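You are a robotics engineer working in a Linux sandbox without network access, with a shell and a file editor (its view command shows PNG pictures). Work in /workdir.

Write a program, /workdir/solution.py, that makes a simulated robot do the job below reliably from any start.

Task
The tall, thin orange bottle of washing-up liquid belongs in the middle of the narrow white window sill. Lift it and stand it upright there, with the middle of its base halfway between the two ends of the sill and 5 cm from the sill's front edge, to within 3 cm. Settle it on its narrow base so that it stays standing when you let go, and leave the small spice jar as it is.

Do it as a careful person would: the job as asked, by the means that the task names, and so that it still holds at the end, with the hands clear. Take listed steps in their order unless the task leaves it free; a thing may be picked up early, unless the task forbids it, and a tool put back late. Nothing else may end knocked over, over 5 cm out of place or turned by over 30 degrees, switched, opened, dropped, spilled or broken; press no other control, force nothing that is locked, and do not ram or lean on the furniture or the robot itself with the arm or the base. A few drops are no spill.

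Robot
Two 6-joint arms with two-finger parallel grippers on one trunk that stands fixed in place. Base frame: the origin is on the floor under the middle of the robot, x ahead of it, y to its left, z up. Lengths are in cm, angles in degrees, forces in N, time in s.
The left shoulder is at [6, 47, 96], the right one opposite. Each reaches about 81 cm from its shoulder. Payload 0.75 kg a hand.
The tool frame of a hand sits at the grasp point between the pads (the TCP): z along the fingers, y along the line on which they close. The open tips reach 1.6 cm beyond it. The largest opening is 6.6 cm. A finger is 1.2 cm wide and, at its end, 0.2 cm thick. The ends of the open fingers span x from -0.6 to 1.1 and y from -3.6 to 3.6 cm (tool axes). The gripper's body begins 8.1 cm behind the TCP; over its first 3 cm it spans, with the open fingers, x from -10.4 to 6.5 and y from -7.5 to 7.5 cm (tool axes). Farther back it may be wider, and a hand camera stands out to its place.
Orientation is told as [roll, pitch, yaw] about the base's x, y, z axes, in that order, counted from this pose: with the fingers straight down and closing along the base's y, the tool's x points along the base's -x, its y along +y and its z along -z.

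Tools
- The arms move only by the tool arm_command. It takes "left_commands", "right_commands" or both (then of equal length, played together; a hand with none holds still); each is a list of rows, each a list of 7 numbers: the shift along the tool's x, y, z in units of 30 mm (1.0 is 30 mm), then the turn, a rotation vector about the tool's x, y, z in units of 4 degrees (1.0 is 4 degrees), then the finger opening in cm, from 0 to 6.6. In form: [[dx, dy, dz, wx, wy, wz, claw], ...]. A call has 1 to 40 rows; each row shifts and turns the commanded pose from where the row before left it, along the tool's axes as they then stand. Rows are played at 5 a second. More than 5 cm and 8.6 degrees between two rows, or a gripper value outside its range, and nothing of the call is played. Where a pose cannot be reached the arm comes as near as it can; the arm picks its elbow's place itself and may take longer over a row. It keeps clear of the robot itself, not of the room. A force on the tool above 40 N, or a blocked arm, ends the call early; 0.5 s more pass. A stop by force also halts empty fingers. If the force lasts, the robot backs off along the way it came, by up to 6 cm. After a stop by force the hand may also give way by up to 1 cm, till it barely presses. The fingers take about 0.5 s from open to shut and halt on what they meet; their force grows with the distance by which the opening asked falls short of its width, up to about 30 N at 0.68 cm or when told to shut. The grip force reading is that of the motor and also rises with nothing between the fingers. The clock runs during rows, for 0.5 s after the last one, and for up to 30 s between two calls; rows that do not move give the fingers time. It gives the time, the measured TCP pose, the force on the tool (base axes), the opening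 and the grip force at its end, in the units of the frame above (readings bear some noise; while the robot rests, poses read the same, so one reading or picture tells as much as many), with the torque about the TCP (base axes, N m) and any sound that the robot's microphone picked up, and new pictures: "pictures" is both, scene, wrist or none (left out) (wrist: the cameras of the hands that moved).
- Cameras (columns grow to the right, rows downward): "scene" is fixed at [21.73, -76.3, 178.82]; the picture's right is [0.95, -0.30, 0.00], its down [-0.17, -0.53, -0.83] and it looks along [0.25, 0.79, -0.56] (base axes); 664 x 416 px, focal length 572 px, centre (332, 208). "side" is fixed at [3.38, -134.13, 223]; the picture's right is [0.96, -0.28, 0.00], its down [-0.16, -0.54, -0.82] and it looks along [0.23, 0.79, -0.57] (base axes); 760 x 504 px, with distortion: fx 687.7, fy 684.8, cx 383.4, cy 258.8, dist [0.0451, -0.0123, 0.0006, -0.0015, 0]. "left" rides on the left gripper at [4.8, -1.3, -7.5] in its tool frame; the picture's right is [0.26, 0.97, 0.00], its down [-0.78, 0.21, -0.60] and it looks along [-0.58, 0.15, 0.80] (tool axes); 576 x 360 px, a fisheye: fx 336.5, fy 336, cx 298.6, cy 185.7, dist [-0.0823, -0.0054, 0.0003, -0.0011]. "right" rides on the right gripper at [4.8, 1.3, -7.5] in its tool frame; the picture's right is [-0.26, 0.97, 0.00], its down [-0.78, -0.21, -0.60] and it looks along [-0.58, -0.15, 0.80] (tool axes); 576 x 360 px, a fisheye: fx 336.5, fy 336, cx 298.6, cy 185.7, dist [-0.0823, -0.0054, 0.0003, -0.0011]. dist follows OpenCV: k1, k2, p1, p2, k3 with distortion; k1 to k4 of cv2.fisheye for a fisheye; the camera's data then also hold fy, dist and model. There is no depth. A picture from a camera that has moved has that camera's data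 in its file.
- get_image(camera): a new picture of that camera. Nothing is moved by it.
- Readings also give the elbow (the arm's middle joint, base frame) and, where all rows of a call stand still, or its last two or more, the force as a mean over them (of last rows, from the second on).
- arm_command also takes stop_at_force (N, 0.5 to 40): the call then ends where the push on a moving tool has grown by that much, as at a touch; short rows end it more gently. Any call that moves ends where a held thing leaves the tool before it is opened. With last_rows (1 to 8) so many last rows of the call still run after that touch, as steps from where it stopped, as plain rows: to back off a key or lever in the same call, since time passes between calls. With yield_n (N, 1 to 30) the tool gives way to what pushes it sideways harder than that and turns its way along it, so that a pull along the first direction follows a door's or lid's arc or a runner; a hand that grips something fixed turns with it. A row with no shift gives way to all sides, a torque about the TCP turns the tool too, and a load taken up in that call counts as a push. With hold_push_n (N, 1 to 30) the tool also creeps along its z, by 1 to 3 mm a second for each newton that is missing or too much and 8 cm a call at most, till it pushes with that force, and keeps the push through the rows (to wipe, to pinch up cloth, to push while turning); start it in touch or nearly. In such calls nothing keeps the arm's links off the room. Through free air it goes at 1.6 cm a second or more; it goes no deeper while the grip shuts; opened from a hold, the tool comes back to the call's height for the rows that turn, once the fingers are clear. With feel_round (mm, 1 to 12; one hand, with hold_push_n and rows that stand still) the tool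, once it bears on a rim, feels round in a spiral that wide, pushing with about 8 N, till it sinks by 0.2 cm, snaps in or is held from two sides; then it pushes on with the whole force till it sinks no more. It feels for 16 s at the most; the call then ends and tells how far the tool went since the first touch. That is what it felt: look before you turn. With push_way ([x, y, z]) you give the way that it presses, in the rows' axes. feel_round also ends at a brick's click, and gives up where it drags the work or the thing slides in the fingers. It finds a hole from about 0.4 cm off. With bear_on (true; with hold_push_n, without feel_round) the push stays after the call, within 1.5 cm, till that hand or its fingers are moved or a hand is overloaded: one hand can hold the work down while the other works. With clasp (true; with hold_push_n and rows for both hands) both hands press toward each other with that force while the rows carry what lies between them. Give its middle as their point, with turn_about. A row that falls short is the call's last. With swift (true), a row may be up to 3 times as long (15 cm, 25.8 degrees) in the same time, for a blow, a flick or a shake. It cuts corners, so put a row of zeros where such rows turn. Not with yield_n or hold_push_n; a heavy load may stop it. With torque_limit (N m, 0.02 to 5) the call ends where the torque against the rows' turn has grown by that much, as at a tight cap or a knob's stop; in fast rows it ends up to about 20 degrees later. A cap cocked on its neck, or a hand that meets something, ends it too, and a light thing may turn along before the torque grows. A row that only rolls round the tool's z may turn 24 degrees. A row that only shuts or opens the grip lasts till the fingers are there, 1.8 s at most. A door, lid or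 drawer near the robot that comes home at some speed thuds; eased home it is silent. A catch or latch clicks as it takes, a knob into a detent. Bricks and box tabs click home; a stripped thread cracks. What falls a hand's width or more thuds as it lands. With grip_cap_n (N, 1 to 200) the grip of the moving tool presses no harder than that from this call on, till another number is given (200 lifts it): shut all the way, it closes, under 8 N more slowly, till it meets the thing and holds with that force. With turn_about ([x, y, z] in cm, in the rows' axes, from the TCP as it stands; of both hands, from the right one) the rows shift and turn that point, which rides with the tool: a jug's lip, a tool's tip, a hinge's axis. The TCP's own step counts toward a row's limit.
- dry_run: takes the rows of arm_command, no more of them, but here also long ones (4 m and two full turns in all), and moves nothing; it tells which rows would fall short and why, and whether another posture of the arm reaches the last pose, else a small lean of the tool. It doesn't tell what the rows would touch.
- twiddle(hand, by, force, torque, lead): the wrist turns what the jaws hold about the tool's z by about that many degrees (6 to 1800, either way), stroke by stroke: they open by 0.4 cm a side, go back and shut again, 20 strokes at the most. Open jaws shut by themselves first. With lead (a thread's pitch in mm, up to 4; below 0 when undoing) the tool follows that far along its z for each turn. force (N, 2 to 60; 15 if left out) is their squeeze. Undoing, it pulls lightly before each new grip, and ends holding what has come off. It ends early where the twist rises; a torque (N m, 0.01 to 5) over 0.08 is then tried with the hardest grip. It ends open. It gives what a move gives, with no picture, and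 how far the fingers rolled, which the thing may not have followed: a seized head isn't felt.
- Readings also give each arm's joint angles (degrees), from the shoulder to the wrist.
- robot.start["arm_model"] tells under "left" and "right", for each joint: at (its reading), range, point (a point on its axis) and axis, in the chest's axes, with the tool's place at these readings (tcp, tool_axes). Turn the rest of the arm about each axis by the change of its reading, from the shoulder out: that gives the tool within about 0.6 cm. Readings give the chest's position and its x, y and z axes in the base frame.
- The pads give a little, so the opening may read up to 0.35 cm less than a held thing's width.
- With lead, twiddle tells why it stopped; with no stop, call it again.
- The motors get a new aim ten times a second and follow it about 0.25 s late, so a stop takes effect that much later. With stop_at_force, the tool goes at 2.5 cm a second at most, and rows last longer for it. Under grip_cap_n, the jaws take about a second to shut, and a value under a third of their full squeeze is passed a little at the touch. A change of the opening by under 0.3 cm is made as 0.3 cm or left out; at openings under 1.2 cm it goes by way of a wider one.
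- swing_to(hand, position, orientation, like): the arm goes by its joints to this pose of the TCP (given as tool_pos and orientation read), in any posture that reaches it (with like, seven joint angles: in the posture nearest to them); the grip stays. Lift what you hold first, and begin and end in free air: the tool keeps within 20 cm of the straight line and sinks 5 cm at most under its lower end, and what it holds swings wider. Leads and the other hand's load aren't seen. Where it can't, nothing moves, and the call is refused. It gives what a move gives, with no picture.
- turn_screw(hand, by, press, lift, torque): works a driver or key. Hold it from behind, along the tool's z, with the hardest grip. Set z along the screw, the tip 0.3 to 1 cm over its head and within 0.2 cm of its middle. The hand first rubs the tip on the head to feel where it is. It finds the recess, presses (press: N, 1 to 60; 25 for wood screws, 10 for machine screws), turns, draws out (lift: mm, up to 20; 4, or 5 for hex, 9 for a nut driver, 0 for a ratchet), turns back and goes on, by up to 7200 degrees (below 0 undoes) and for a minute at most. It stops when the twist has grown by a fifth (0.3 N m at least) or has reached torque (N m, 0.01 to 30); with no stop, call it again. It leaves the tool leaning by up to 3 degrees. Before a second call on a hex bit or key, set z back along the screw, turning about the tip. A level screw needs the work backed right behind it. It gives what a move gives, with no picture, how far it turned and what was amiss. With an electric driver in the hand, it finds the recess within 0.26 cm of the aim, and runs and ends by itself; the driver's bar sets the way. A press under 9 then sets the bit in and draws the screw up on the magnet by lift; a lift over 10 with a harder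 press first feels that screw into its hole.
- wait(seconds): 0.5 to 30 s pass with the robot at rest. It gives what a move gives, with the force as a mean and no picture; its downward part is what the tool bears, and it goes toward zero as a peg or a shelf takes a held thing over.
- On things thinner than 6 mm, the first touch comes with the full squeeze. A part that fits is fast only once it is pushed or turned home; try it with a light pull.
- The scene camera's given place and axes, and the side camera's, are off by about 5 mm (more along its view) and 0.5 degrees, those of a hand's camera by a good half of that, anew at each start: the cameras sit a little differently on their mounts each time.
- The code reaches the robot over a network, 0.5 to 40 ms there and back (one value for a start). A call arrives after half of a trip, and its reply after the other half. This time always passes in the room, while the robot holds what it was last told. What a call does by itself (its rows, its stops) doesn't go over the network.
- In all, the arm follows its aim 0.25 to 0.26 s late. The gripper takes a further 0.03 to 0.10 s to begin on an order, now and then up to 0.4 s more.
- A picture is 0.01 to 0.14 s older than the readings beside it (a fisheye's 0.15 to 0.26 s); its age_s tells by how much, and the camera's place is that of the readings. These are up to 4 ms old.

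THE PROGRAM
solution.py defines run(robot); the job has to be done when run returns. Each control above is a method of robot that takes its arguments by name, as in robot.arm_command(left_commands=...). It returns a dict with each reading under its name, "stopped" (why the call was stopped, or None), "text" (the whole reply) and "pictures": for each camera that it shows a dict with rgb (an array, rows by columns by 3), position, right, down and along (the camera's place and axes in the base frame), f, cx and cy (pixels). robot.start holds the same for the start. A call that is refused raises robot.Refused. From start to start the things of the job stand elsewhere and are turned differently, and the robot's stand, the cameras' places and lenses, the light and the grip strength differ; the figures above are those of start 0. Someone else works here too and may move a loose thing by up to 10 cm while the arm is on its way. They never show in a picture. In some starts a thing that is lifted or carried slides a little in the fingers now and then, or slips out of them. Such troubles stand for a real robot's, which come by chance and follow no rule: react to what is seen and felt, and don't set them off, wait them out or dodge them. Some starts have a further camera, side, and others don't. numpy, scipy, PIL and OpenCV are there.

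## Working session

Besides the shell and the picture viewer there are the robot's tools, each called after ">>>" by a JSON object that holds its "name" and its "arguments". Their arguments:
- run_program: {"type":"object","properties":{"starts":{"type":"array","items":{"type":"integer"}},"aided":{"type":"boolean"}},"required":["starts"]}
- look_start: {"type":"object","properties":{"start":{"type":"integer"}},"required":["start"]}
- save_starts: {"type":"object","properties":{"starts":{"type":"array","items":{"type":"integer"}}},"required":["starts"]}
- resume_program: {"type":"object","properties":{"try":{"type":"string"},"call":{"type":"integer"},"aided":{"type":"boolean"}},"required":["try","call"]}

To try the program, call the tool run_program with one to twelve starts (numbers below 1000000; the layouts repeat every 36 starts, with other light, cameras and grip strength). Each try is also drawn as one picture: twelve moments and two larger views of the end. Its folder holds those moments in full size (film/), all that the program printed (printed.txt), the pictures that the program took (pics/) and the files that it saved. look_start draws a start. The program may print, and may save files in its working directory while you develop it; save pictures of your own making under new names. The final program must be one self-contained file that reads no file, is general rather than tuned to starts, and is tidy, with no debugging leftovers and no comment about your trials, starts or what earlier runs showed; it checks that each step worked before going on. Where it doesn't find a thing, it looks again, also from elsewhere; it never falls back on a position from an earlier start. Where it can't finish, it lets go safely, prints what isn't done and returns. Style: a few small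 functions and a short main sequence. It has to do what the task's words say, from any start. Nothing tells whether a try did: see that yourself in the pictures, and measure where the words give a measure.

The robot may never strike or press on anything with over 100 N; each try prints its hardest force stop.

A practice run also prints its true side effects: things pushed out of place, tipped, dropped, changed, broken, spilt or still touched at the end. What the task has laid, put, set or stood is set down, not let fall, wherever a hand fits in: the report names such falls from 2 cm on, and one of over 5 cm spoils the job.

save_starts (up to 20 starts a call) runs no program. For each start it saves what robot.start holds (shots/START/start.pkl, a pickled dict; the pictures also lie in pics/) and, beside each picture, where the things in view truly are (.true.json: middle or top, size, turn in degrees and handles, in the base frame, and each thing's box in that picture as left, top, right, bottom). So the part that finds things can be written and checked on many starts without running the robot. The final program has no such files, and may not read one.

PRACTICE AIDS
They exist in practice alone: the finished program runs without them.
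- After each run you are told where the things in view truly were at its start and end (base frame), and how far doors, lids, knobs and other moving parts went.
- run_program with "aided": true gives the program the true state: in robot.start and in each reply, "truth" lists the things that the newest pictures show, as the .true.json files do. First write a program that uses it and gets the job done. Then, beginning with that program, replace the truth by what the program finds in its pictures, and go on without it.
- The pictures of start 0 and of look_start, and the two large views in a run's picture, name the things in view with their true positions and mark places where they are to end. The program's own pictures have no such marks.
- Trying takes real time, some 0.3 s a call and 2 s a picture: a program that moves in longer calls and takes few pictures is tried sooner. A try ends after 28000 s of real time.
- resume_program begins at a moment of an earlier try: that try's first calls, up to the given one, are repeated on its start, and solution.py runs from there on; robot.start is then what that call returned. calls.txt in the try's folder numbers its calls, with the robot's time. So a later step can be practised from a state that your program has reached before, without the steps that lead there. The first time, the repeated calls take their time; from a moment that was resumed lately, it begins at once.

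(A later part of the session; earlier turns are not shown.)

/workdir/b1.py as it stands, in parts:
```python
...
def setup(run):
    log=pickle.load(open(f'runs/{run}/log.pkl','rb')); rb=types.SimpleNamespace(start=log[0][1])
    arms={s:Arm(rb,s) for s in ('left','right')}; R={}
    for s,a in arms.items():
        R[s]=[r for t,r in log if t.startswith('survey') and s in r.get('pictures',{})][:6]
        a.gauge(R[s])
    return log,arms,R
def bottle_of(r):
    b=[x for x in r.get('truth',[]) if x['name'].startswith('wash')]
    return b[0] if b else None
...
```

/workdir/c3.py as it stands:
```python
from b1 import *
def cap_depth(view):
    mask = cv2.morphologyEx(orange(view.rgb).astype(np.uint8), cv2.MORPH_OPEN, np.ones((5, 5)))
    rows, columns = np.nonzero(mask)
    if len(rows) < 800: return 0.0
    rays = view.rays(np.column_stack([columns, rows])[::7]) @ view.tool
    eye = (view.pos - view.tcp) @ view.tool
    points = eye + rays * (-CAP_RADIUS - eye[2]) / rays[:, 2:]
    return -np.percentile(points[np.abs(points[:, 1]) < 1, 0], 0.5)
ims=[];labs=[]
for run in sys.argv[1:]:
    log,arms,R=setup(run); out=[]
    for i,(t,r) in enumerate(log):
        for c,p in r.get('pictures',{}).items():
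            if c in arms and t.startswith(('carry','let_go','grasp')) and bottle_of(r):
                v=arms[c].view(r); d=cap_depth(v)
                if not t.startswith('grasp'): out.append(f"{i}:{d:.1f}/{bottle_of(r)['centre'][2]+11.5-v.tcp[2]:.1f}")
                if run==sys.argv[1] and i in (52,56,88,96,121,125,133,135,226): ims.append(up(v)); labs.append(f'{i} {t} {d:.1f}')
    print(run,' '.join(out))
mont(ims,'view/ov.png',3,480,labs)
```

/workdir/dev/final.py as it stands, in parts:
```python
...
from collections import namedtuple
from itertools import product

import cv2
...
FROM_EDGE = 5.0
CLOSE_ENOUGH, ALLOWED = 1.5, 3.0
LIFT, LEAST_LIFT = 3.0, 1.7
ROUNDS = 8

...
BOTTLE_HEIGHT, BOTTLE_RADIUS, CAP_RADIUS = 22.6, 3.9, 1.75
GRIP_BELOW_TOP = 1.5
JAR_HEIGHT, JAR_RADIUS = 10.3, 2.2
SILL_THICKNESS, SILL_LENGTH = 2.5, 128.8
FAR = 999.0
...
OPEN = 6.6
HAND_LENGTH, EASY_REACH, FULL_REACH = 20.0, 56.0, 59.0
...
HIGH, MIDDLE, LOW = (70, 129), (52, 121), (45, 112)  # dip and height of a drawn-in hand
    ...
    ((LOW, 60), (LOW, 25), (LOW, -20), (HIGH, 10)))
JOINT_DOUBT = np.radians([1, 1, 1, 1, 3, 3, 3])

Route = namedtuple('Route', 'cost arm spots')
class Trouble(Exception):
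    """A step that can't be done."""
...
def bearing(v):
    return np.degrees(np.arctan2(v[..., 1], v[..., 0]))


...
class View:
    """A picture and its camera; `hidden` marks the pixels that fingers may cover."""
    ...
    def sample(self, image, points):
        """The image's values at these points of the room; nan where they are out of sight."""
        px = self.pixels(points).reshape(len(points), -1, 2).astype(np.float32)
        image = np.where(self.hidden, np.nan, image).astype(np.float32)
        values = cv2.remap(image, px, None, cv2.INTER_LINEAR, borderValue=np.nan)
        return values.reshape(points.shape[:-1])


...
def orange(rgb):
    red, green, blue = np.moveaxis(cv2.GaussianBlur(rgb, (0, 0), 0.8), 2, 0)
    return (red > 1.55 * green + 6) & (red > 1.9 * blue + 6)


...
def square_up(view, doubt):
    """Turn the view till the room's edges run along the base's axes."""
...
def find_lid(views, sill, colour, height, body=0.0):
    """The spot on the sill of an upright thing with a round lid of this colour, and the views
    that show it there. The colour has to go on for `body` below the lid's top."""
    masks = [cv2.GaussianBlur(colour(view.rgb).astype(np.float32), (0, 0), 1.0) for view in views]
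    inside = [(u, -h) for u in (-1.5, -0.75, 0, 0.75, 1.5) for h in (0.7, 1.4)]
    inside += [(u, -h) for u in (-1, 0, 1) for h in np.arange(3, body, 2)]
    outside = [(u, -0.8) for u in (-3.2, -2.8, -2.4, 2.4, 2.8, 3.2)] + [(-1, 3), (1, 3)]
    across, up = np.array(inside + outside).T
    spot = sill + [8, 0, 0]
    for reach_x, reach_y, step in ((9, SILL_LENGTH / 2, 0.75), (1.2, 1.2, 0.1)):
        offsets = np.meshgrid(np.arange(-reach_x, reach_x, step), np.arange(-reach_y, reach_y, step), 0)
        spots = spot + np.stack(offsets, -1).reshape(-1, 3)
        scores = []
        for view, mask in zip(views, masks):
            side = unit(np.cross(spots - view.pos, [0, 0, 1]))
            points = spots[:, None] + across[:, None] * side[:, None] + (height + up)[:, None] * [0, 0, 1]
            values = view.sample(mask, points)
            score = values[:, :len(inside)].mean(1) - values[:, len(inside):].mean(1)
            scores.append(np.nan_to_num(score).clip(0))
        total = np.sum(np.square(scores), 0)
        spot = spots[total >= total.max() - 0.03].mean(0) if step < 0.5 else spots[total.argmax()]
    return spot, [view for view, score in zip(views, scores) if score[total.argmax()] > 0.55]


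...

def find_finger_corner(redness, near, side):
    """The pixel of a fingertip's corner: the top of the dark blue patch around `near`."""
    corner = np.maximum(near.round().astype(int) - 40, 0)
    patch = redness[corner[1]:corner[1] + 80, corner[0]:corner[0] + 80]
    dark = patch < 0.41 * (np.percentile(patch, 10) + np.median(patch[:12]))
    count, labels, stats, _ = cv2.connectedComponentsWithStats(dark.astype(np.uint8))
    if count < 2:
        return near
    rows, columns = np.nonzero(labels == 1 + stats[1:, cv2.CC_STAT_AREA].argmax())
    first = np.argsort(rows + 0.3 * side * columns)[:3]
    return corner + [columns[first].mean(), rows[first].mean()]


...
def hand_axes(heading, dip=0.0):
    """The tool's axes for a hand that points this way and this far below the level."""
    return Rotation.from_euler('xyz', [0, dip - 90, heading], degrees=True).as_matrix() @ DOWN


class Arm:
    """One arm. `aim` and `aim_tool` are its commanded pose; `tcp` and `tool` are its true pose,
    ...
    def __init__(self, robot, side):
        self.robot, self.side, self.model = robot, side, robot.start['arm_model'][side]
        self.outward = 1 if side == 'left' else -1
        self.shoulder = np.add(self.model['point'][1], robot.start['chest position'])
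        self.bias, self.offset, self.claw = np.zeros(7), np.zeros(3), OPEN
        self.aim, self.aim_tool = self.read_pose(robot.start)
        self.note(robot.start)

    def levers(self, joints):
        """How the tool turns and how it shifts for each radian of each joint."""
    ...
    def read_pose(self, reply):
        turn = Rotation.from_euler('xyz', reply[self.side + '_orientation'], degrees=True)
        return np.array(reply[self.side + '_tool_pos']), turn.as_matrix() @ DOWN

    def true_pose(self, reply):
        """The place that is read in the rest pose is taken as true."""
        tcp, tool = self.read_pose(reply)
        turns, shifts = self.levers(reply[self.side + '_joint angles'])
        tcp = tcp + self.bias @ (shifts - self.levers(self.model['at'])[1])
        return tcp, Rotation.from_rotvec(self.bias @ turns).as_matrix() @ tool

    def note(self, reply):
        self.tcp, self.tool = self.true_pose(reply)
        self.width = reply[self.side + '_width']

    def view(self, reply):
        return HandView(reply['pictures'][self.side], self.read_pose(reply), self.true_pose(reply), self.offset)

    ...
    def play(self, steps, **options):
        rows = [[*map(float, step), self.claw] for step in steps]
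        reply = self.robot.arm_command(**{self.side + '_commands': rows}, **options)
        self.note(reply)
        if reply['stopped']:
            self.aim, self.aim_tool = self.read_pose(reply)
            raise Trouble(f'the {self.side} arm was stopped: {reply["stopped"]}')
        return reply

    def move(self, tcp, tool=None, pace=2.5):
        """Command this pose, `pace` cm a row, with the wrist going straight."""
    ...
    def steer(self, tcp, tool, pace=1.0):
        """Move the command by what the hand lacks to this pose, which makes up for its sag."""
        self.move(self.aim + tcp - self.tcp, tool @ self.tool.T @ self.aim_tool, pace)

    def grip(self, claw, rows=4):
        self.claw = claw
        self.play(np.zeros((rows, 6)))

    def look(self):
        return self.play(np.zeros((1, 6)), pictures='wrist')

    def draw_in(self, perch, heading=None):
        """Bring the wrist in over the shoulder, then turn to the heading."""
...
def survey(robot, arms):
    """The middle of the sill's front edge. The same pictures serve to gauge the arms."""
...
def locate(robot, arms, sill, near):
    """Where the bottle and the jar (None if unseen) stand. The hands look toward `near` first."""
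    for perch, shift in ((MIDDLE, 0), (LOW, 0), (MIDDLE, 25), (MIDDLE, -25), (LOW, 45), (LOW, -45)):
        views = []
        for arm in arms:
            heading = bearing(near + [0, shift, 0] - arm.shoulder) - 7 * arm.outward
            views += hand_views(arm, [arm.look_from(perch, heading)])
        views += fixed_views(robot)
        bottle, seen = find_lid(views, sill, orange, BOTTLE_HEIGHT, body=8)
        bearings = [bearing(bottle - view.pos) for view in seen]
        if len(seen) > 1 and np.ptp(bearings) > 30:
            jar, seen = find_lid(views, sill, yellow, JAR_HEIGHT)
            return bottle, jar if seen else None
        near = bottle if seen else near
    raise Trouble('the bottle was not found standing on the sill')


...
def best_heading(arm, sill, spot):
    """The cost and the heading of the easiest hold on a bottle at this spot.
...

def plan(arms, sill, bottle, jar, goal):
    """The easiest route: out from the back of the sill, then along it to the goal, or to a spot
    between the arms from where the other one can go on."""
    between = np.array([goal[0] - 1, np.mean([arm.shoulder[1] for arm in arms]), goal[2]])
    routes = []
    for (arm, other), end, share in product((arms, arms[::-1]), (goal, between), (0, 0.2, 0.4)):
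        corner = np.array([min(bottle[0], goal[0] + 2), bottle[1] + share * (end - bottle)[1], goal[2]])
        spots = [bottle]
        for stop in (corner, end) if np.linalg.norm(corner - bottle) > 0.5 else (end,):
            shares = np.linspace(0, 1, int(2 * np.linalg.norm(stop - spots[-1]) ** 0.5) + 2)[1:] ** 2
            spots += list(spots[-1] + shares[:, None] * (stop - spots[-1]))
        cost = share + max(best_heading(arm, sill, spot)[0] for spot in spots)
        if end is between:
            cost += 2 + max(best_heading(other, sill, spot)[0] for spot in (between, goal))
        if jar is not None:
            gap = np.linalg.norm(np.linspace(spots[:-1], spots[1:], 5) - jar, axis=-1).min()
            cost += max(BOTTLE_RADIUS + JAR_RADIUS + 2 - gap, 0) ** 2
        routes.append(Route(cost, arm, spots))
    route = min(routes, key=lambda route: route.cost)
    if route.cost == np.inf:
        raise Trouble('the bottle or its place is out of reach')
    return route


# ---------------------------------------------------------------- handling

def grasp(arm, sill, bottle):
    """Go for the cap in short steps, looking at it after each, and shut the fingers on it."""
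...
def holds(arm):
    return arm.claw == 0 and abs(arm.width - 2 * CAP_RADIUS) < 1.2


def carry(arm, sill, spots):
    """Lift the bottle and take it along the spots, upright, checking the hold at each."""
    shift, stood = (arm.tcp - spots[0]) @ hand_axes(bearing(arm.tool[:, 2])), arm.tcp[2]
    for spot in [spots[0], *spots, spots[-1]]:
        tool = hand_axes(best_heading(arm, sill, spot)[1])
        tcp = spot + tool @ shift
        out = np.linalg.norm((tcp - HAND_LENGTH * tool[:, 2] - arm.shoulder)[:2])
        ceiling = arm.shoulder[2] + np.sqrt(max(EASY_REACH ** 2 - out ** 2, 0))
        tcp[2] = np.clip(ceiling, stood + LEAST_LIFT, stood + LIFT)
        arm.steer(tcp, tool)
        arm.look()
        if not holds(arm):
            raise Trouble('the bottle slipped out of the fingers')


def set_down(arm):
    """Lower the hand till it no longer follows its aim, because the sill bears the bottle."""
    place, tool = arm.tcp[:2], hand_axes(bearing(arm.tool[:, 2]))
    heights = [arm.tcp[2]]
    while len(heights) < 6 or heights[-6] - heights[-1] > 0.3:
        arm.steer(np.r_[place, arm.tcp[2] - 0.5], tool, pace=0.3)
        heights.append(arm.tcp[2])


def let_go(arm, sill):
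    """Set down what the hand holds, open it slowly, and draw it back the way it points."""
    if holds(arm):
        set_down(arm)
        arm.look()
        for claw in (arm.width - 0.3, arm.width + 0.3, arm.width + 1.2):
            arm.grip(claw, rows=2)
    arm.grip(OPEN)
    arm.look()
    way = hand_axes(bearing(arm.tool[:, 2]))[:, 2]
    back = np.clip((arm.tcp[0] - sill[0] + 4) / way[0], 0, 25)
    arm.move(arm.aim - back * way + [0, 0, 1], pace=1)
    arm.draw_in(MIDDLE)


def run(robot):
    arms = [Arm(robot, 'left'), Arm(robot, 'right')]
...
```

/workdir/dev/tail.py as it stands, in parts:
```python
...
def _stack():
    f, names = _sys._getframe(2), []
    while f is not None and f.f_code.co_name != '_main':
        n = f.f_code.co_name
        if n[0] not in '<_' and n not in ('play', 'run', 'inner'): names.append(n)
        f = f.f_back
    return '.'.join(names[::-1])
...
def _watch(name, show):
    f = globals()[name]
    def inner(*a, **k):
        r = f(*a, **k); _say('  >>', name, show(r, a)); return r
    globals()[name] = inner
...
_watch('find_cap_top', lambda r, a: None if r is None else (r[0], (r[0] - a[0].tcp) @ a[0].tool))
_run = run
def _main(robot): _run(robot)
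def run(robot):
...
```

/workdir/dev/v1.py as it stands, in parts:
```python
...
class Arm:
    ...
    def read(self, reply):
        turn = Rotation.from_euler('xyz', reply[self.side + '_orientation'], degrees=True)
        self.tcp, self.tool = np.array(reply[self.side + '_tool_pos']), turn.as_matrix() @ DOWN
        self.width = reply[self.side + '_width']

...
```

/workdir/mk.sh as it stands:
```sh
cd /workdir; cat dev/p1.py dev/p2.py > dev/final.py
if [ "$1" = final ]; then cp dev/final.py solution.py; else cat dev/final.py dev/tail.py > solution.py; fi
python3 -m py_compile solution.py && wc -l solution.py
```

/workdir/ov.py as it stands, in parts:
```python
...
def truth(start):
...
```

View /workdir/view/ov.png

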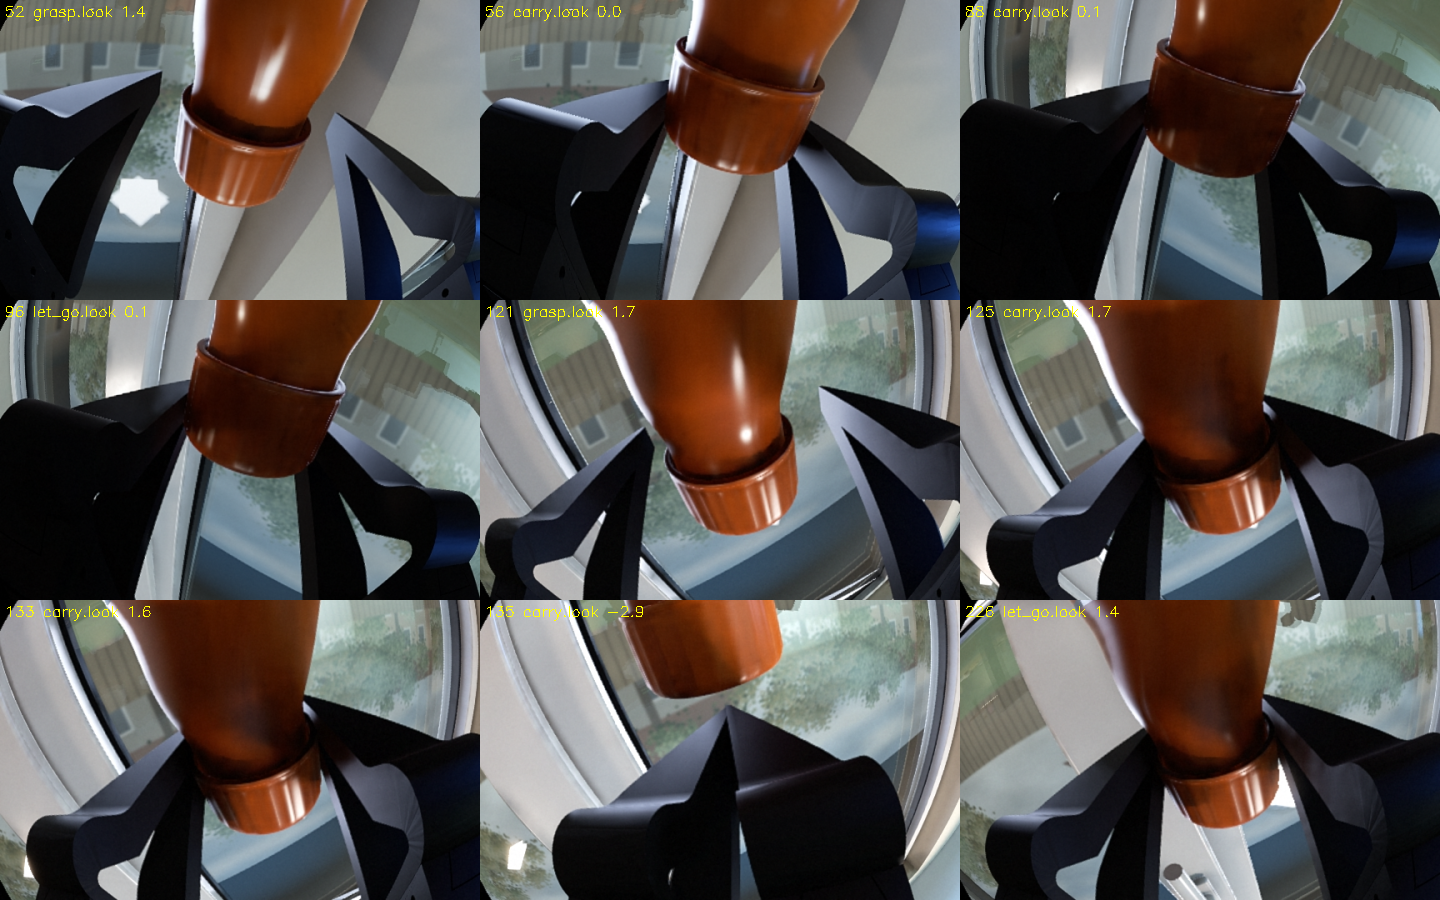

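```bash
cd /workdir && cp dev/final.py dev/v2.py && python3 - <<'EOF'
import re
p1=open('dev/p1.py').read(); p2=open('dev/p2.py').read()
def rep(s,a,b):
    assert s.count(a)==1,(a,s.count(a)); return s.replace(a,b)
p1=rep(p1,"CLOSE_ENOUGH, ALLOWED = 1.5, 3.0\n","CLOSE_ENOUGH = 1.5\n")
p1=rep(p1,"ROUNDS = 8","ROUNDS = 10")
p1=rep(p1,"GRIP_BELOW_TOP = 1.5\n","GRIP_BELOW_TOP, MOST_SLIDE = 2.1, 0.7\n")
p1=rep(p1,"""            values = view.sample(mask, points)
            score = values[:, :len(inside)].mean(1) - values[:, len(inside):].mean(1)
            scores.append(np.nan_to_num(score).clip(0))
""","""            values = np.nan_to_num(view.sample(mask, points), nan=0.4)
            scores.append((values[:, :len(inside)].mean(1) - values[:, len(inside):].mean(1)).clip(0))
""")
p1=rep(p1,'''def find_finger_corner(''','''def cap_depth(view):
    """How far the top of a cap that is between the fingers stands above the TCP."""
    mask = cv2.morphologyEx(orange(view.rgb).astype(np.uint8), cv2.MORPH_OPEN, np.ones((5, 5)))
    rays = view.rays(np.vstack([np.argwhere(mask)[::7, ::-1], [0, 0]])) @ view.tool
    eye = (view.pos - view.tcp) @ view.tool
    points = eye + rays * (-CAP_RADIUS - eye[2]) / rays[:, 2:]
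    heights = -points[np.abs(points[:, 1]) < 1, 0]
    return np.percentile(heights, 99.5) if len(heights) > 100 else -FAR


def find_finger_corner(''')
p2=rep(p2,"""        self.aim, self.aim_tool = self.read_pose(robot.start)
        self.note(robot.start)
""","""        self.note(robot.start)
        self.aim, self.aim_tool = self.read
""")
p2=rep(p2,"""        self.tcp, self.tool = self.true_pose(reply)
        self.width = reply[self.side + '_width']
""","""        self.tcp, self.tool = self.true_pose(reply)
        self.read, self.width = self.read_pose(reply), reply[self.side + '_width']
""")
p2=rep(p2,"self.aim, self.aim_tool = self.read_pose(reply)\n            raise","self.aim, self.aim_tool = self.read\n            raise")
p2=rep(p2,"for perch, shift in ((MIDDLE, 0), (LOW, 0), (MIDDLE, 25), (MIDDLE, -25), (LOW, 45), (LOW, -45)):","for perch, shift in SEARCH:")
p1=rep(p1,"JOINT_DOUBT =","""SEARCH = (  # perches from which to look for the bottle, and how far left of where it is expected
    (MIDDLE, 0), (MIDDLE, 0), (LOW, 0), (MIDDLE, 20), (MIDDLE, -20), (LOW, 40), (LOW, -40), (MIDDLE, 0))
JOINT_DOUBT =""")
p2=p2[:p2.index('def plan(')]+'''def waypoints(*stops):
    """Spots on the straight lines between the stops, closer together where each line begins."""
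    spots = [stops[0]]
    for stop in stops[1:]:
        length = np.linalg.norm(stop - spots[-1])
        if length > 0.5:
            shares = np.linspace(0, 1, int(2 * length ** 0.5) + 2)[1:] ** 2
            spots += list(spots[-1] + shares[:, None] * (stop - spots[-1]))
    return spots


def plan(arms, sill, bottle, jar, goal):
    """The easiest route: out from the back of the sill, then along it, if need be over the jar,
    to the goal or to a spot between the arms from where the other one can go on."""
    between = np.array([goal[0] - 1, np.mean([arm.shoulder[1] for arm in arms]), goal[2]])
    routes = []
    for (arm, other), end, share, rise in product((arms, arms[::-1]), (goal, between), (0, 0.2, 0.4), (0, 1)):
        corner = np.array([min(bottle[0], goal[0] + 2), bottle[1] + share * (end - bottle)[1], goal[2]])
        up = [0, 0, rise * JAR_HEIGHT]
        spots = waypoints(bottle, bottle + up, corner + up, end + up, end)
        cost = share + 2.5 * rise + max(best_heading(arm, sill, spot)[0] for spot in spots)
        if end is between:
            cost += 2 + max(best_heading(other, sill, spot)[0] for spot in (between, goal))
        if jar is not None:
            gap = np.linalg.norm(np.linspace(spots, spots[1:] + [end], 5) - jar, axis=-1).min()
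            cost += max(BOTTLE_RADIUS + JAR_RADIUS + 2 - gap, 0) ** 2
        routes.append(Route(cost, arm, spots))
    route = min(routes, key=lambda route: route.cost)
    if route.cost == np.inf:
        raise Trouble('the bottle or its place is out of reach')
    return route


'''+p2[p2.index('# ---------------------------------------------------------------- handling'):p2.index('def carry(')]+'''def carry(arm, sill, spots):
    """Lift the bottle and take it along the spots, upright, checking the hold at each."""
    shift = (arm.tcp - spots[0]) @ hand_axes(bearing(arm.tool[:, 2]))
    depth = cap_depth(arm.view(arm.look()))
    for spot in [spots[0], *spots, spots[-1]]:
        tool = hand_axes(best_heading(arm, sill, spot)[1])
        tcp = spot + tool @ shift
        out = np.linalg.norm((tcp - HAND_LENGTH * tool[:, 2] - arm.shoulder)[:2])
        ceiling = arm.shoulder[2] + np.sqrt(max(EASY_REACH ** 2 - out ** 2, 0))
        tcp[2] = np.clip(ceiling, tcp[2] + LEAST_LIFT, tcp[2] + LIFT)
        arm.steer(tcp, tool)
        if depth - cap_depth(arm.view(arm.look())) > MOST_SLIDE or not holds(arm):
            raise Trouble('the bottle has slid in the fingers')


def set_down(arm):
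    """Lower the hand till it no longer follows its aim, because the sill bears the bottle. Then
    take the push off, so that the hand stays put, and open it slowly."""
    place, tool = arm.tcp[:2], hand_axes(bearing(arm.tool[:, 2]))
    heights = [arm.tcp[2]]
    while len(heights) < 6 or heights[-6] - heights[-1] > 0.3:
        arm.steer(np.r_[place, arm.tcp[2] - 0.5], tool, pace=0.3)
        heights.append(arm.tcp[2])
        if not holds(arm) or heights[0] - heights[-1] > JAR_HEIGHT + 2 * LIFT:
            raise Trouble('the bottle was not felt to stand')
    arm.move(*arm.read, pace=0.5)
    for claw in (arm.width - 0.3, arm.width + 0.3, arm.width + 1.2):
        arm.grip(claw, rows=2)


def clear_hand(arm, sill):
    """Set down what the hand still holds, open it, and draw it back the way it points."""
    if holds(arm):
        set_down(arm)
    arm.grip(OPEN)
    way = hand_axes(bearing(arm.tool[:, 2]))[:, 2]
    back = np.clip((arm.tcp[0] - sill[0] + 4) / way[0], 0, 25)
    arm.move(arm.aim - back * way + [0, 0, 1], pace=1)
    arm.draw_in(MIDDLE)


def move_bottle(arm, sill, spots):
    """Take the bottle from the first spot to the last, and tell whether that went well. The hand
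    is cleared in any case, going on from where it is if it gets stopped."""
    try:
        grasp(arm, sill, spots[0])
        carry(arm, sill, spots)
        set_down(arm)
        return True
    except Trouble as why:
        print(f'Starting over: {why}.')
        return False
    finally:
        for _ in range(4):
            with suppress(Trouble):
                clear_hand(arm, sill)
                break
        else:
            raise Trouble(f'the {arm.side} hand could not be drawn back')


def run(robot):
    arms = [Arm(robot, 'left'), Arm(robot, 'right')]
    try:
        sill = survey(robot, arms)
        goal = sill + [FROM_EDGE, 0, 0]
        bottle, jar = locate(robot, arms, sill, goal)
        for _ in range(ROUNDS):
            _, arm, spots = plan(arms, sill, bottle, jar, goal)
            stood = move_bottle(arm, sill, spots)
            bottle, jar = locate(robot, arms, sill, spots[-1] if stood else bottle)
            miss = np.linalg.norm(bottle - goal)
            if stood and miss < CLOSE_ENOUGH:
                print(f'Done: the bottle stands {miss:.1f} cm from its place.')
                return
        raise Trouble(f'the bottle was not set down in its place; it stands {miss:.1f} cm from there')
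    except (Trouble, robot.Refused) as why:
        print(f'Not done: {why}.')
'''
p1=rep(p1,"from itertools import product\n","from contextlib import suppress\nfrom itertools import product\n")
open('dev/p1.py','w').write(p1); open('dev/p2.py','w').write(p2)
t=open('dev/tail.py').read()
t=rep(t,"_run = run\n","_watch('cap_depth', lambda r, a: round(r, 2))\n_run = run\n")
t=rep(t,"n not in ('play', 'run', 'inner')","n not in ('play', 'run', 'inner', 'move_bottle')")
open('dev/tail.py','w').write(t)
EOF
sh mk.sh; cat plantest.py; cat > c4.py <<'EOF'
from b1 import *
def work(run):
    log,arms,R=setup(run); S,B,yaw,J=truth(int(run.split('start')[1])); S=S-[6,0,0]
    vs=[]; out=[]
    for i,(t,r) in enumerate(log):
        if not t.startswith('locate'): continue
        for c,p in r.get('pictures',{}).items():
            v=square_up(arms[c].view(r),0.012) if c in arms else square_up(View(p),0.012); v.name=c
            vs.append(v)
            if c==('side' if 'side' in log[0][1]['pictures'] else 'scene'):
                sp,seen=find_lid(vs,S,orange,BOTTLE_HEIGHT,body=8); b=bottle_of(r)
                jar,js=find_lid(vs,S,yellow,JAR_HEIGHT)
                ok=len(seen)>1 and np.ptp([bearing(sp-v.pos) for v in seen])>30
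                out.append(f"{(sp-b['centre'])[:2].round(1) if b else None}{''.join(v.name[0] for v in seen)}{'' if ok else '!'} j{np.linalg.norm((jar-J)[:2]):.1f}/{len(js)}"); vs=[]
    return run+' '+' | '.join(out)
runs=[r[5:] for a in sys.argv[1:] for r in sorted(glob.glob(f'runs/{a}*'))]
with Pool(2) as p:
    for t in p.map(work,runs): print(t)
EOF
python3 c4.py 008 009 010
```

```text
670 solution.py
import pickle,types,time
exec(open('dev/final.py').read())
from ov import truth
np.set_printoptions(suppress=True, precision=1, linewidth=220)
for s in range(36):
    st=pickle.load(open(f'shots/{s}/start.pkl','rb')); rb=types.SimpleNamespace(start=st)
    arms=[Arm(rb,'left'),Arm(rb,'right')]
    S,B,yaw,J=truth(s); sill=S-[6,0,0]; goal=sill+[5,0,0]; B[2]=J[2]=103
    out=[];t=time.time()
    for k in range(3):
        r=plan(arms,sill,B,J,goal)
        hs=[best_heading(r.arm,sill,p) for p in (r.spots[0],r.spots[-1])]
        out.append(f'{r.arm.side} {r.cost:.1f} {B[:2]}->{r.spots[-1][:2]} n={len(r.spots)} head {hs[0][1]:.0f} ({hs[0][0]:.1f}) {hs[1][1]:.0f} ({hs[1][0]:.1f})')
        B=r.spots[-1]
        if np.linalg.norm(B-goal)<0.1: break
    print(s,' | '.join(out),f'{time.time()-t:.1f}s')
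008_start0 [-0.4 -1. ]rss! j0.5/2 | [0.2 0.2]lrss j0.4/3 | [0.2 0. ]lrss j0.0/3 | [-0.1 -0.2]lrss j0.2/3
008_start2 [0. 0.]lrss j0.9/3 | [0.  0.2]lrss j0.9/2
008_start21 [-0.  0.]lrss j0.4/3 | [ 0.  -0.3]lrss j0.3/3
009_start1 [ 0.1 -0.1]lrs j1.1/1 | [0.5 0. ]lrs j0.9/1 | [ 0.3 -0.2]lr j0.9/1
009_start12 [ 0.  -0.3]lrss j0.2/2 | [-0.2 -0.1]lrss j0.6/2 | [-0.1 -0. ]lrss j0.9/2 | [-0.2 -0.2]lrss j0.3/2 | [ 0.1 -0.2]lrss j0.2/2 | [ 0.  -0.1]lrss j0.2/2 | [-0.3 -0.2]lrss j0.5/2 | [0.1 0.2]lrss j0.8/2
009_start16 [-0.5 -1.3]rs j1.0/3 | [-0.1 -0.3]lrs j1.4/2 | [-0.2 -0.4]lrs j1.1/1
009_start28 [-0.4 -0.2]lrss j0.4/3 | [-0.3 -0.3]lrss j0.5/4 | [-0.  -0.5]lss! j0.2/3 | [-0.  -0.4]lss! j0.2/3 | [-0.2 -0.4]lrss j0.4/2
009_start3 [-0.4  1.3]lss! j0.3/4 | [ 0.1 -0. ]lrss j0.5/4 | [ 0.2 -0. ]lrss j0.2/4 | [ 0.1 -0. ]lrss j0.2/4 | [ 0.1 -0. ]lrss j0.2/4 | [ 0.1 -0. ]lrss j0.2/4 | [0.1 0. ]lrss j0.1/3 | [0.1 0.1]lrss j0.2/4
009_start4 [0.3 0. ]rs j0.6/3 | [0.3 0. ]lrs j0.5/3 | [0.1 0.1]lrss j0.4/2
009_start5 [ 0.  -1.1]rss j0.6/2 | [-0.  -0.3]lrss j0.7/2 | [ 0.  -0.4]lrss j0.3/3 | [-5.3 33. ]s! j0.3/3 | [-5.2 32.9]s! j0.3/3 | [-5.2 33.2]s! j0.6/2 | [-5.3 33.1]s! j0.3/3 | [-5.2 33.1]s! j0.5/2
009_start6 [-0.1 -0.4]lrs j0.5/4 | [ 0.  -0.1]lrss j3.0/2
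009_start8 [-0.   0.3]lrss j1.1/2 | [0.1 0.3]lrs j1.0/1 | [0.1 0.1]lrs j0.8/1
009_start9 [ 0.1 -0.2]lrss j0.2/4 | [-0.   0.2]lrss j0.3/3
010_start28 [-0.2 -0.3]lrss j0.3/3 | [ 0.  -0.5]lrss j0.2/2 | [-0.1 -0.4]lrss j0.3/2
010_start3 [-0.4  1.3]lss! j0.3/3 | [0.1 0.2]lrss j0.9/2 | [-0.5  1.3]lss! j0.5/4 | [-0.5  1. ]lss! j0.6/2 | [-0.7  1.4]ss! j0.2/4 | [-0.4  1. ]lss! j0.9/2
010_start5 [-0.  -1.1]rss j0.7/2 | [ 0.  -0.2]lrss j0.1/3 | [ 0.1 -0.4]lrss j0.2/3 | [ 0.  -0.5]lrss j0.2/2 | [ 0.2 -0.4]lrss j1.2/2
```

```bash
cd /workdir && python3 plantest.py | cut -c1-150 | awk 'NR%3==1' ; sed -i '/^def cap_depth/,/^ims=/{/^ims=/!d}' c3.py; python3 c3.py 009_start1 009_start12 009_start16 009_start4 009_start6 009_start8 009_start9 008_start0 008_start2 008_start21 2>&1 | cut -c1-260
```

```text
0 left 2.3 [58.4 21.5]->[53. -0.] n=15 head -2 (0.0) -33 (0.2) | right 0.2 [53. -0.]->[ 54. -25.] n=12 head 33 (0.2) 1 (0.0) 0.6s
3 right 0.0 [ 39.3 -14.4]->[ 39. -10.] n=6 head 20 (0.0) 24 (0.0) 0.2s
6 left 0.1 [45.5 16.1]->[ 39. -10.] n=17 head -14 (0.0) -44 (0.1) 0.3s
9 right 0.0 [44.3  1. ]->[ 39. -10.] n=12 head 27 (0.0) 24 (0.0) 0.3s
12 right 1.0 [39.2 11.7]->[ 39. -20.] n=13 head 49 (1.0) 15 (0.0) 0.3s
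15 left 0.0 [46.3  6.2]->[44. -5.] n=8 head -21 (0.0) -30 (0.0) 0.3s
18 left 0.0 [42.8 -0.7]->[44. -5.] n=6 head -28 (0.0) -30 (0.0) 0.2s
21 left 0.1 [45.7 -4.4]->[ 39. -10.] n=11 head -32 (0.0) -44 (0.1) 0.3s
24 left 2.0 [48.5  8.7]->[48.  0.] n=7 head -18 (0.0) -24 (0.0) | right 0.0 [48.  0.]->[ 49. -20.] n=10 head 24 (0.0) 8 (0.0) 0.5s
27 left 2.0 [48.3 17.6]->[43. -0.] n=14 head -11 (0.0) -28 (0.0) | right 0.0 [43. -0.]->[ 44. -15.] n=9 head 28 (0.0) 16 (0.0) 0.5s
30 right 0.0 [44.   5.8]->[ 44. -15.] n=11 head 34 (0.0) 16 (0.0) 0.3s
33 left 2.0 [45.4 11.3]->[43.  0.] n=8 head -18 (0.0) -28 (0.0) | right 0.0 [43.  0.]->[ 44. -25.] n=12 head 28 (0.0) 6 (0.0) 0.5s
009_start1 57:1.6/1.0 59:1.6/1.0 61:1.6/1.0 63:1.6/1.0 65:1.6/1.0 67:1.6/1.0 69:1.6/1.0 71:1.6/1.0 73:1.7/1.0 75:1.7/1.0 77:1.8/0.9 79:1.8/0.9 90:1.9/0.9 95:2.0/1.6 116:1.7/0.9 118:1.7/0.9 120:1.7/0.9 122:1.7/1.0 124:1.5/1.0 126:1.6/1.1 128:1.7/1.1 130:1.8/1.1
009_start12 79:1.7/1.4 81:1.7/1.4 83:1.7/1.4 85:1.8/1.5 87:1.8/1.5 89:1.8/1.6 91:1.8/1.5 93:1.8/1.6 95:1.8/1.5 97:1.7/1.5 99:1.7/1.5 101:1.7/1.5 103:1.8/1.4 105:1.7/1.4 116:1.8/1.4 121:1.8/1.7 143:1.7/1.1 145:1.8/1.1 147:1.7/1.0 149:1.8/1.1 151:1.8/1.1 153:1.7
009_start16 57:1.2/0.9 59:1.3/0.9 61:1.2/0.8 63:1.2/0.7 65:1.2/0.8 67:1.2/0.8 69:1.2/0.8 71:1.2/0.8 73:1.3/0.8 75:1.3/0.7 77:1.3/0.8 79:1.3/0.8 81:1.3/0.7 83:1.4/0.7 85:1.5/0.8 87:1.5/0.7 89:1.5/0.7 100:1.5/0.8 105:0.4/0.6 126:1.9/0.9 128:1.9/0.9 130:1.9/0.9 1
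009_start4 48:-1.8/4.9 70:1.7/1.0 72:1.7/0.9 74:1.7/1.0 76:1.8/1.0 78:1.8/1.0 80:1.8/1.0 82:1.7/1.0 84:1.8/1.1 86:1.7/1.0 88:1.6/1.1 90:1.5/1.1 92:1.5/1.2 94:1.5/1.1 96:1.5/1.1 98:1.6/1.2 100:1.6/1.2 102:1.6/1.1 104:1.7/1.1 114:1.8/1.2 119:1.1/1.8
009_start6 59:1.8/0.8 61:1.8/0.7 63:1.8/0.7 65:1.8/0.8 67:1.8/0.8 69:1.8/0.8 71:1.8/0.7 73:1.8/0.8 75:1.8/0.8 77:1.8/0.8 79:1.8/0.8 81:1.8/0.8 83:1.9/0.7 85:1.8/0.7 87:1.7/0.6 89:1.9/0.6 91:1.8/0.6 93:2.0/0.5 101:2.0/0.5 106:2.3/1.2
009_start8 59:1.2/0.8 61:1.2/0.8 63:1.2/0.8 65:1.2/0.8 67:1.2/0.9 69:1.3/0.9 71:1.3/0.9 73:1.3/0.8 75:1.4/0.8 77:1.4/0.8 79:1.5/0.8 81:1.5/0.8 83:1.6/0.7 85:1.7/0.7 87:1.7/0.5 96:1.8/0.6 101:2.1/1.2 123:1.9/1.0 125:1.9/1.0 127:1.9/1.0 129:1.9/0.9 131:1.9/1.0 1
009_start9 59:2.0/0.8 61:2.1/0.8 63:2.1/0.8 65:2.1/0.8 67:1.9/0.8 69:1.8/0.8 71:1.8/0.8 73:1.9/0.9 75:2.0/0.9 77:2.1/0.8 79:2.1/0.8 81:2.1/0.8 83:2.1/0.8 96:2.2/0.7 101:1.8/0.7
008_start0 56:1.3/1.1 58:1.2/1.0 60:1.3/1.1 62:1.4/1.1 64:1.4/1.0 66:1.5/1.1 68:1.7/1.0 70:1.7/1.0 79:1.7/1.0 84:2.2/0.9 104:2.0/0.3 106:2.0/0.3 108:1.8/0.4 110:1.8/0.4 112:1.9/0.5 114:1.9/0.5 116:1.9/0.6 118:1.9/0.5 130:1.9/0.5 135:1.9/0.7 155:2.1/1.0 157:2.0
008_start2 55:1.9/0.6 57:1.9/0.6 59:1.8/0.6 61:1.9/0.6 63:1.8/0.6 76:1.8/0.6 81:2.2/1.2
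008_start21 59:1.7/0.4 61:1.7/0.4 63:1.8/0.5 65:1.7/0.5 67:1.7/0.4 69:2.0/0.5 75:1.9/0.4 80:2.5/0.2
```

>>> {"name": "run_program", "arguments": {"starts": [5,3,0,12], "aided": true}}

```text
start 5: the program ran to its end; ended at 522 s after 423 calls; force stops 0; side effects: none; picture: runs/011_start5/film.png
truly, at the start (base frame, cm): washing-up liquid middle [42.3, 43.6, 114.1], turned -150.0 degrees; fourth window sill top [45.0, -10.0, 103.0], turned -90.0 degrees; lid middle [42.7, 52.9, 112.4], turned 90.0 degrees; lid middle [42.3, 43.6, 124.4], turned -150.0 degrees; spice jar middle [42.7, 52.9, 108.0], turned 90.0 degrees
truly, at the end (base frame, cm): washing-up liquid middle [43.6, -10.0, 114.1], turned 155.0 degrees; fourth window sill top [45.0, -10.0, 103.0], turned -90.0 degrees; lid middle [43.6, -10.0, 124.4], turned 155.0 degrees; lid middle [42.7, 52.9, 112.4], turned 90.0 degrees; spice jar middle [42.7, 52.9, 108.0], turned 90.0 degrees; second window handle middle [47.9, -14.4, 142.7], turned to 0.0 degrees (shut 0.0, open 90.0)
truly, parts that move: second window handle turns from 0 (shut) to 90 (open) degrees: 0 at the start, 0 to 0 on the way, 0 at the end
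Starting over: the bottle has slid in the fingers.
Starting over: the left arm was stopped: stopped in row 3 (left hand): the held thing left the tool; the commanded pose is now the measured one.
Starting over: the left arm was stopped: stopped in row 2 (left hand): the held thing left the tool; the commanded pose is now the measured one.
Starting over: the left arm was stopped: stopped in row 1 (left hand): the held thing left the tool; the commanded pose is now the measured one.
Starting over: the bottle has slid in the fingers.
Starting over: the bottle has slid in the fingers.
Starting over: the bottle has slid in the fingers.
Done: the bottle stands 0.5 cm from its place.

start 3: the program ran to its end; ended at 113 s after 92 calls; force stops 0; side effects: none; picture: runs/011_start3/film.png
truly, at the start (base frame, cm): washing-up liquid middle [39.3, -14.4, 114.1], turned 6.0 degrees; fourth window sill top [40.0, -10.0, 103.0], turned -90.0 degrees; lid middle [38.0, 20.0, 112.4], turned 90.0 degrees; spice jar middle [38.0, 20.0, 108.0], turned 90.0 degrees; lid middle [39.3, -14.4, 124.4], turned 6.0 degrees; second window handle middle [42.9, -14.4, 142.7], turned to 0.0 degrees (shut 0.0, open 90.0)
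truly, at the end (base frame, cm): washing-up liquid middle [39.1, -10.6, 114.1], turned 12.0 degrees; fourth window sill top [40.0, -10.0, 103.0], turned -90.0 degrees; lid middle [38.0, 20.0, 112.4], turned 90.0 degrees; spice jar middle [38.0, 20.0, 108.0], turned 90.0 degrees; lid middle [39.1, -10.6, 124.4], turned 12.0 degrees; second window handle middle [42.9, -14.4, 142.7], turned to 0.0 degrees (shut 0.0, open 90.0)
truly, parts that move: second window handle turns from 0 (shut) to 90 (open) degrees: 0 at the start, 0 to 0 on the way, 0 at the end; second window sash turns from 0 (shut) to 80 (open) degrees: 0 at the start, 0 to 0 on the way, 0 at the end
Done: the bottle stands 0.4 cm from its place.

start 0: the program ran to its end; ended at 301 s after 254 calls; force stops 0; side effects: none; picture: runs/011_start0/film.png
truly, at the start (base frame, cm): washing-up liquid middle [58.4, 21.5, 114.1], turned -11.0 degrees; fourth window sill top [55.0, -25.0, 103.0], turned -90.0 degrees; lid middle [53.0, 32.9, 112.4], turned 90.0 degrees; spice jar middle [53.0, 32.9, 108.0], turned 90.0 degrees; lid middle [58.4, 21.5, 124.4], turned -11.0 degrees; second window handle middle [57.9, -29.4, 142.7], turned to 0.0 degrees (shut 0.0, open 90.0)
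truly, at the end (base frame, cm): washing-up liquid middle [54.3, -25.1, 114.1], turned -71.0 degrees; fourth window sill top [55.0, -25.0, 103.0], turned -90.0 degrees; lid middle [54.3, -25.1, 124.4], turned -71.0 degrees; lid middle [53.0, 32.9, 112.4], turned 90.0 degrees; spice jar middle [53.0, 32.9, 108.0], turned 90.0 degrees; second window handle middle [57.9, -29.4, 142.7], turned to 0.0 degrees (shut 0.0, open 90.0)
truly, parts that move: second window handle turns from 0 (shut) to 90 (open) degrees: 0 at the start, 0 to 0 on the way, 0 at the end
Starting over: the left arm was stopped: stopped in row 3 (left hand): the held thing left the tool; the commanded pose is now the measured one.
Starting over: the bottle has slid in the fingers.
Done: the bottle stands 0.5 cm from its place.

start 12: the program ran to its end; ended at 140 s after 113 calls; force stops 0; side effects: none; picture: runs/011_start12/film.png
truly, at the start (base frame, cm): washing-up liquid middle [39.2, 11.7, 114.1], turned -8.0 degrees; fourth window sill top [40.0, -20.0, 103.0], turned -90.0 degrees; second window handle middle [42.9, -24.4, 142.7], turned to 0.0 degrees (shut 0.0, open 90.0)
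truly, at the end (base frame, cm): washing-up liquid middle [38.6, -20.2, 114.1], turned -42.0 degrees; fourth window sill top [40.0, -20.0, 103.0], turned -90.0 degrees; lid middle [38.6, -20.2, 124.4], turned -42.0 degrees; lid middle [38.0, 20.3, 112.4], turned 90.0 degrees; spice jar middle [38.0, 20.3, 108.0], turned 90.0 degrees; second window handle middle [42.9, -24.4, 142.7], turned to 0.0 degrees (shut 0.0, open 90.0)
truly, parts that move: second window handle turns from 0 (shut) to 90 (open) degrees: 0 at the start, 0 to 0 on the way, 0 at the end
Done: the bottle stands 0.7 cm from its place.
```

```bash
cd /workdir && cat > d1.py <<'EOF'
# condensed per-hold report
import sys,re,glob
for a in sys.argv[1:]:
  for run in sorted(glob.glob(f'runs/{a}')):
    print('==',run); cur=[]; L=open(run+'/out.txt').read().split('\n')
    for i,l in enumerate(L):
        l=l.replace('np.float64','').replace('array','')
        if '>> plan' in l: print(' '.join(cur)); cur=[re.sub(r'\s+',' ',l)[9:].split(',')[1]]
        m=re.match(r'(\d+) (\S+) (\w) t ([\d.]+) tcp \[([^\]]*)\] sag (\S+) tilt (\S+) F (\d+) w (\S+) (\S+) q \[[^\]]*\](.*)',l)
        if not m: continue
        n,tag,side,t,tcp,sag,tilt,F,w,gf,rest=m.groups(); b=re.search(r'\(\[([^\]]*)\], \S+, (\d+)\)',rest)
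        d=L[i+1].split()[-1] if 'cap_depth' in L[i+1] else ''
        if tag=='grasp.grip': cur.append(f'grip#{n} t{t} w{w}')
        if 'stopped' in rest: cur.append(f'STOP#{n} t{t} w{w}')
        if b and tag.startswith('carry'):
            c=[float(x) for x in b.group(1).split(',')]; cur.append(f'{c[2]-114.1:.1f}/{d}/{b.group(2)}°')
        if tag.endswith('set_down.move'): cur.append(f'down#{n}')
    print(' '.join(cur))
EOF
python3 d1.py '011_*' | cut -c1-420
```

```text
== runs/011_start0

 'left' grip#62 t80.7 w3.57 0.1/2.0/0° 2.0/1.99/1° 3.0/1.94/0° 2.7/1.94/0° 1.7/1.93/1° 3.0/1.98/0° 3.3/1.99/0° 3.1/1.97/0° 3.0/1.97/0° 4.3/2.03/1° 2.9/2.0/0° 3.2/2.01/0° 3.1/1.92/0° STOP#88 t103.3 w0.0
 'left' grip#110 t135.8 w3.6 0.1/1.82/0° 0.1/0.54/1° down#119
 'left' grip#145 t183.9 w3.57 0.1/2.0/0° 2.1/1.97/1° 2.6/1.96/1° 2.8/2.01/1° 3.1/2.01/0° 3.5/2.02/0° 3.1/2.02/1° 2.8/2.03/1° 3.2/2.13/1° 2.8/2.08/1° 2.3/2.15/2° 2.0/2.19/2° down#176
 'right' grip#202 t247.8 w3.54 0.1/1.93/0° 0.5/1.94/1° 0.9/1.99/1° 1.4/2.03/0° 1.2/1.98/0° 1.5/1.95/1° 3.1/1.97/0° 3.4/1.92/1° 3.2/1.94/1° 3.5/1.96/0° 3.5/1.94/0° 3.4/1.97/1° 3.4/1.9/0° 3.2/1.95/0° down#242
== runs/011_start12

 'right' grip#58 t81.2 w3.53 0.1/2.12/0° 0.6/2.18/2° 1.3/2.14/1° 1.3/2.08/1° 1.0/2.14/2° 2.5/2.1/2° 3.3/2.06/2° 3.5/2.1/1° 3.3/2.01/1° 3.3/2.03/1° 3.4/2.11/1° 3.4/2.06/1° 3.3/2.05/1° 3.3/2.04/1° 3.1/2.06/1° 3.1/2.02/0° down#102
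== runs/011_start3

 'right' grip#54 t73.8 w3.5 0.1/2.02/0° 2.1/2.04/1° 2.9/2.02/1° 3.3/2.05/0° 3.1/2.01/0° 3.1/2.02/0° 3.1/2.02/0° 3.1/2.03/0° down#81
== runs/011_start5

 'left' grip#54 t73.6 w3.52 0.1/1.99/0° 0.5/0.51/1° down#65
 'left' grip#92 t124.0 w3.52 0.1/1.92/1° 2.4/1.99/1° 2.9/1.97/1° 3.0/1.9/1° 3.0/2.0/1° 3.2/1.97/1° 3.1/1.98/1° 3.0/1.98/1° STOP#108 t138.6 w0.0
 'left' grip#131 t171.9 w3.61 0.1/1.98/0° 2.4/2.02/1° 2.7/2.04/1° 2.9/2.02/0° 3.2/2.02/0° STOP#141 t180.9 w0.0
 'left' grip#164 t213.7 w3.59 0.1/2.07/0° 2.3/2.01/1° 2.7/2.05/1° 2.9/2.03/0° 3.2/2.05/1° 3.4/2.03/1° 2.9/2.07/0° 3.1/2.06/1° 3.0/2.0/1° 3.0/1.98/1° STOP#185 t232.9 w0.0 0.0//0°
 'left' grip#208 t266.0 w3.63 0.1/1.85/0° 2.2/1.91/1° 2.6/1.93/1° 3.1/1.9/1° 3.2/1.97/2° 3.3/1.97/2° 3.0/1.98/2° 3.0/2.03/2° 3.1/2.0/3° 3.0/2.02/3° 3.0/2.07/3° 2.9/2.05/3° 2.9/2.04/3° down#244
 'right' grip#270 t336.7 w3.54 0.1/2.15/0° 0.1/0.5/2° down#279
 'right' grip#305 t381.9 w3.54 0.1/2.14/0° 1.9/2.15/1° 0.1/-0.41/2° down#316
 'right' grip#342 t428.4 w3.52 0.1/2.29/0° 0.3/0.7/3° down#351
 'right' grip#377 t474.0 w3.56 0.1/2.11/0° 2.1/2.1/1° 2.2/2.06/1° 2.3/2.12/1° 2.2/2.08/1° 3.3/2.08/1° 3.2/2.1/0° 3.3/2.1/1° 3.1/2.07/1° 3.0/2.02/1° down#411
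```

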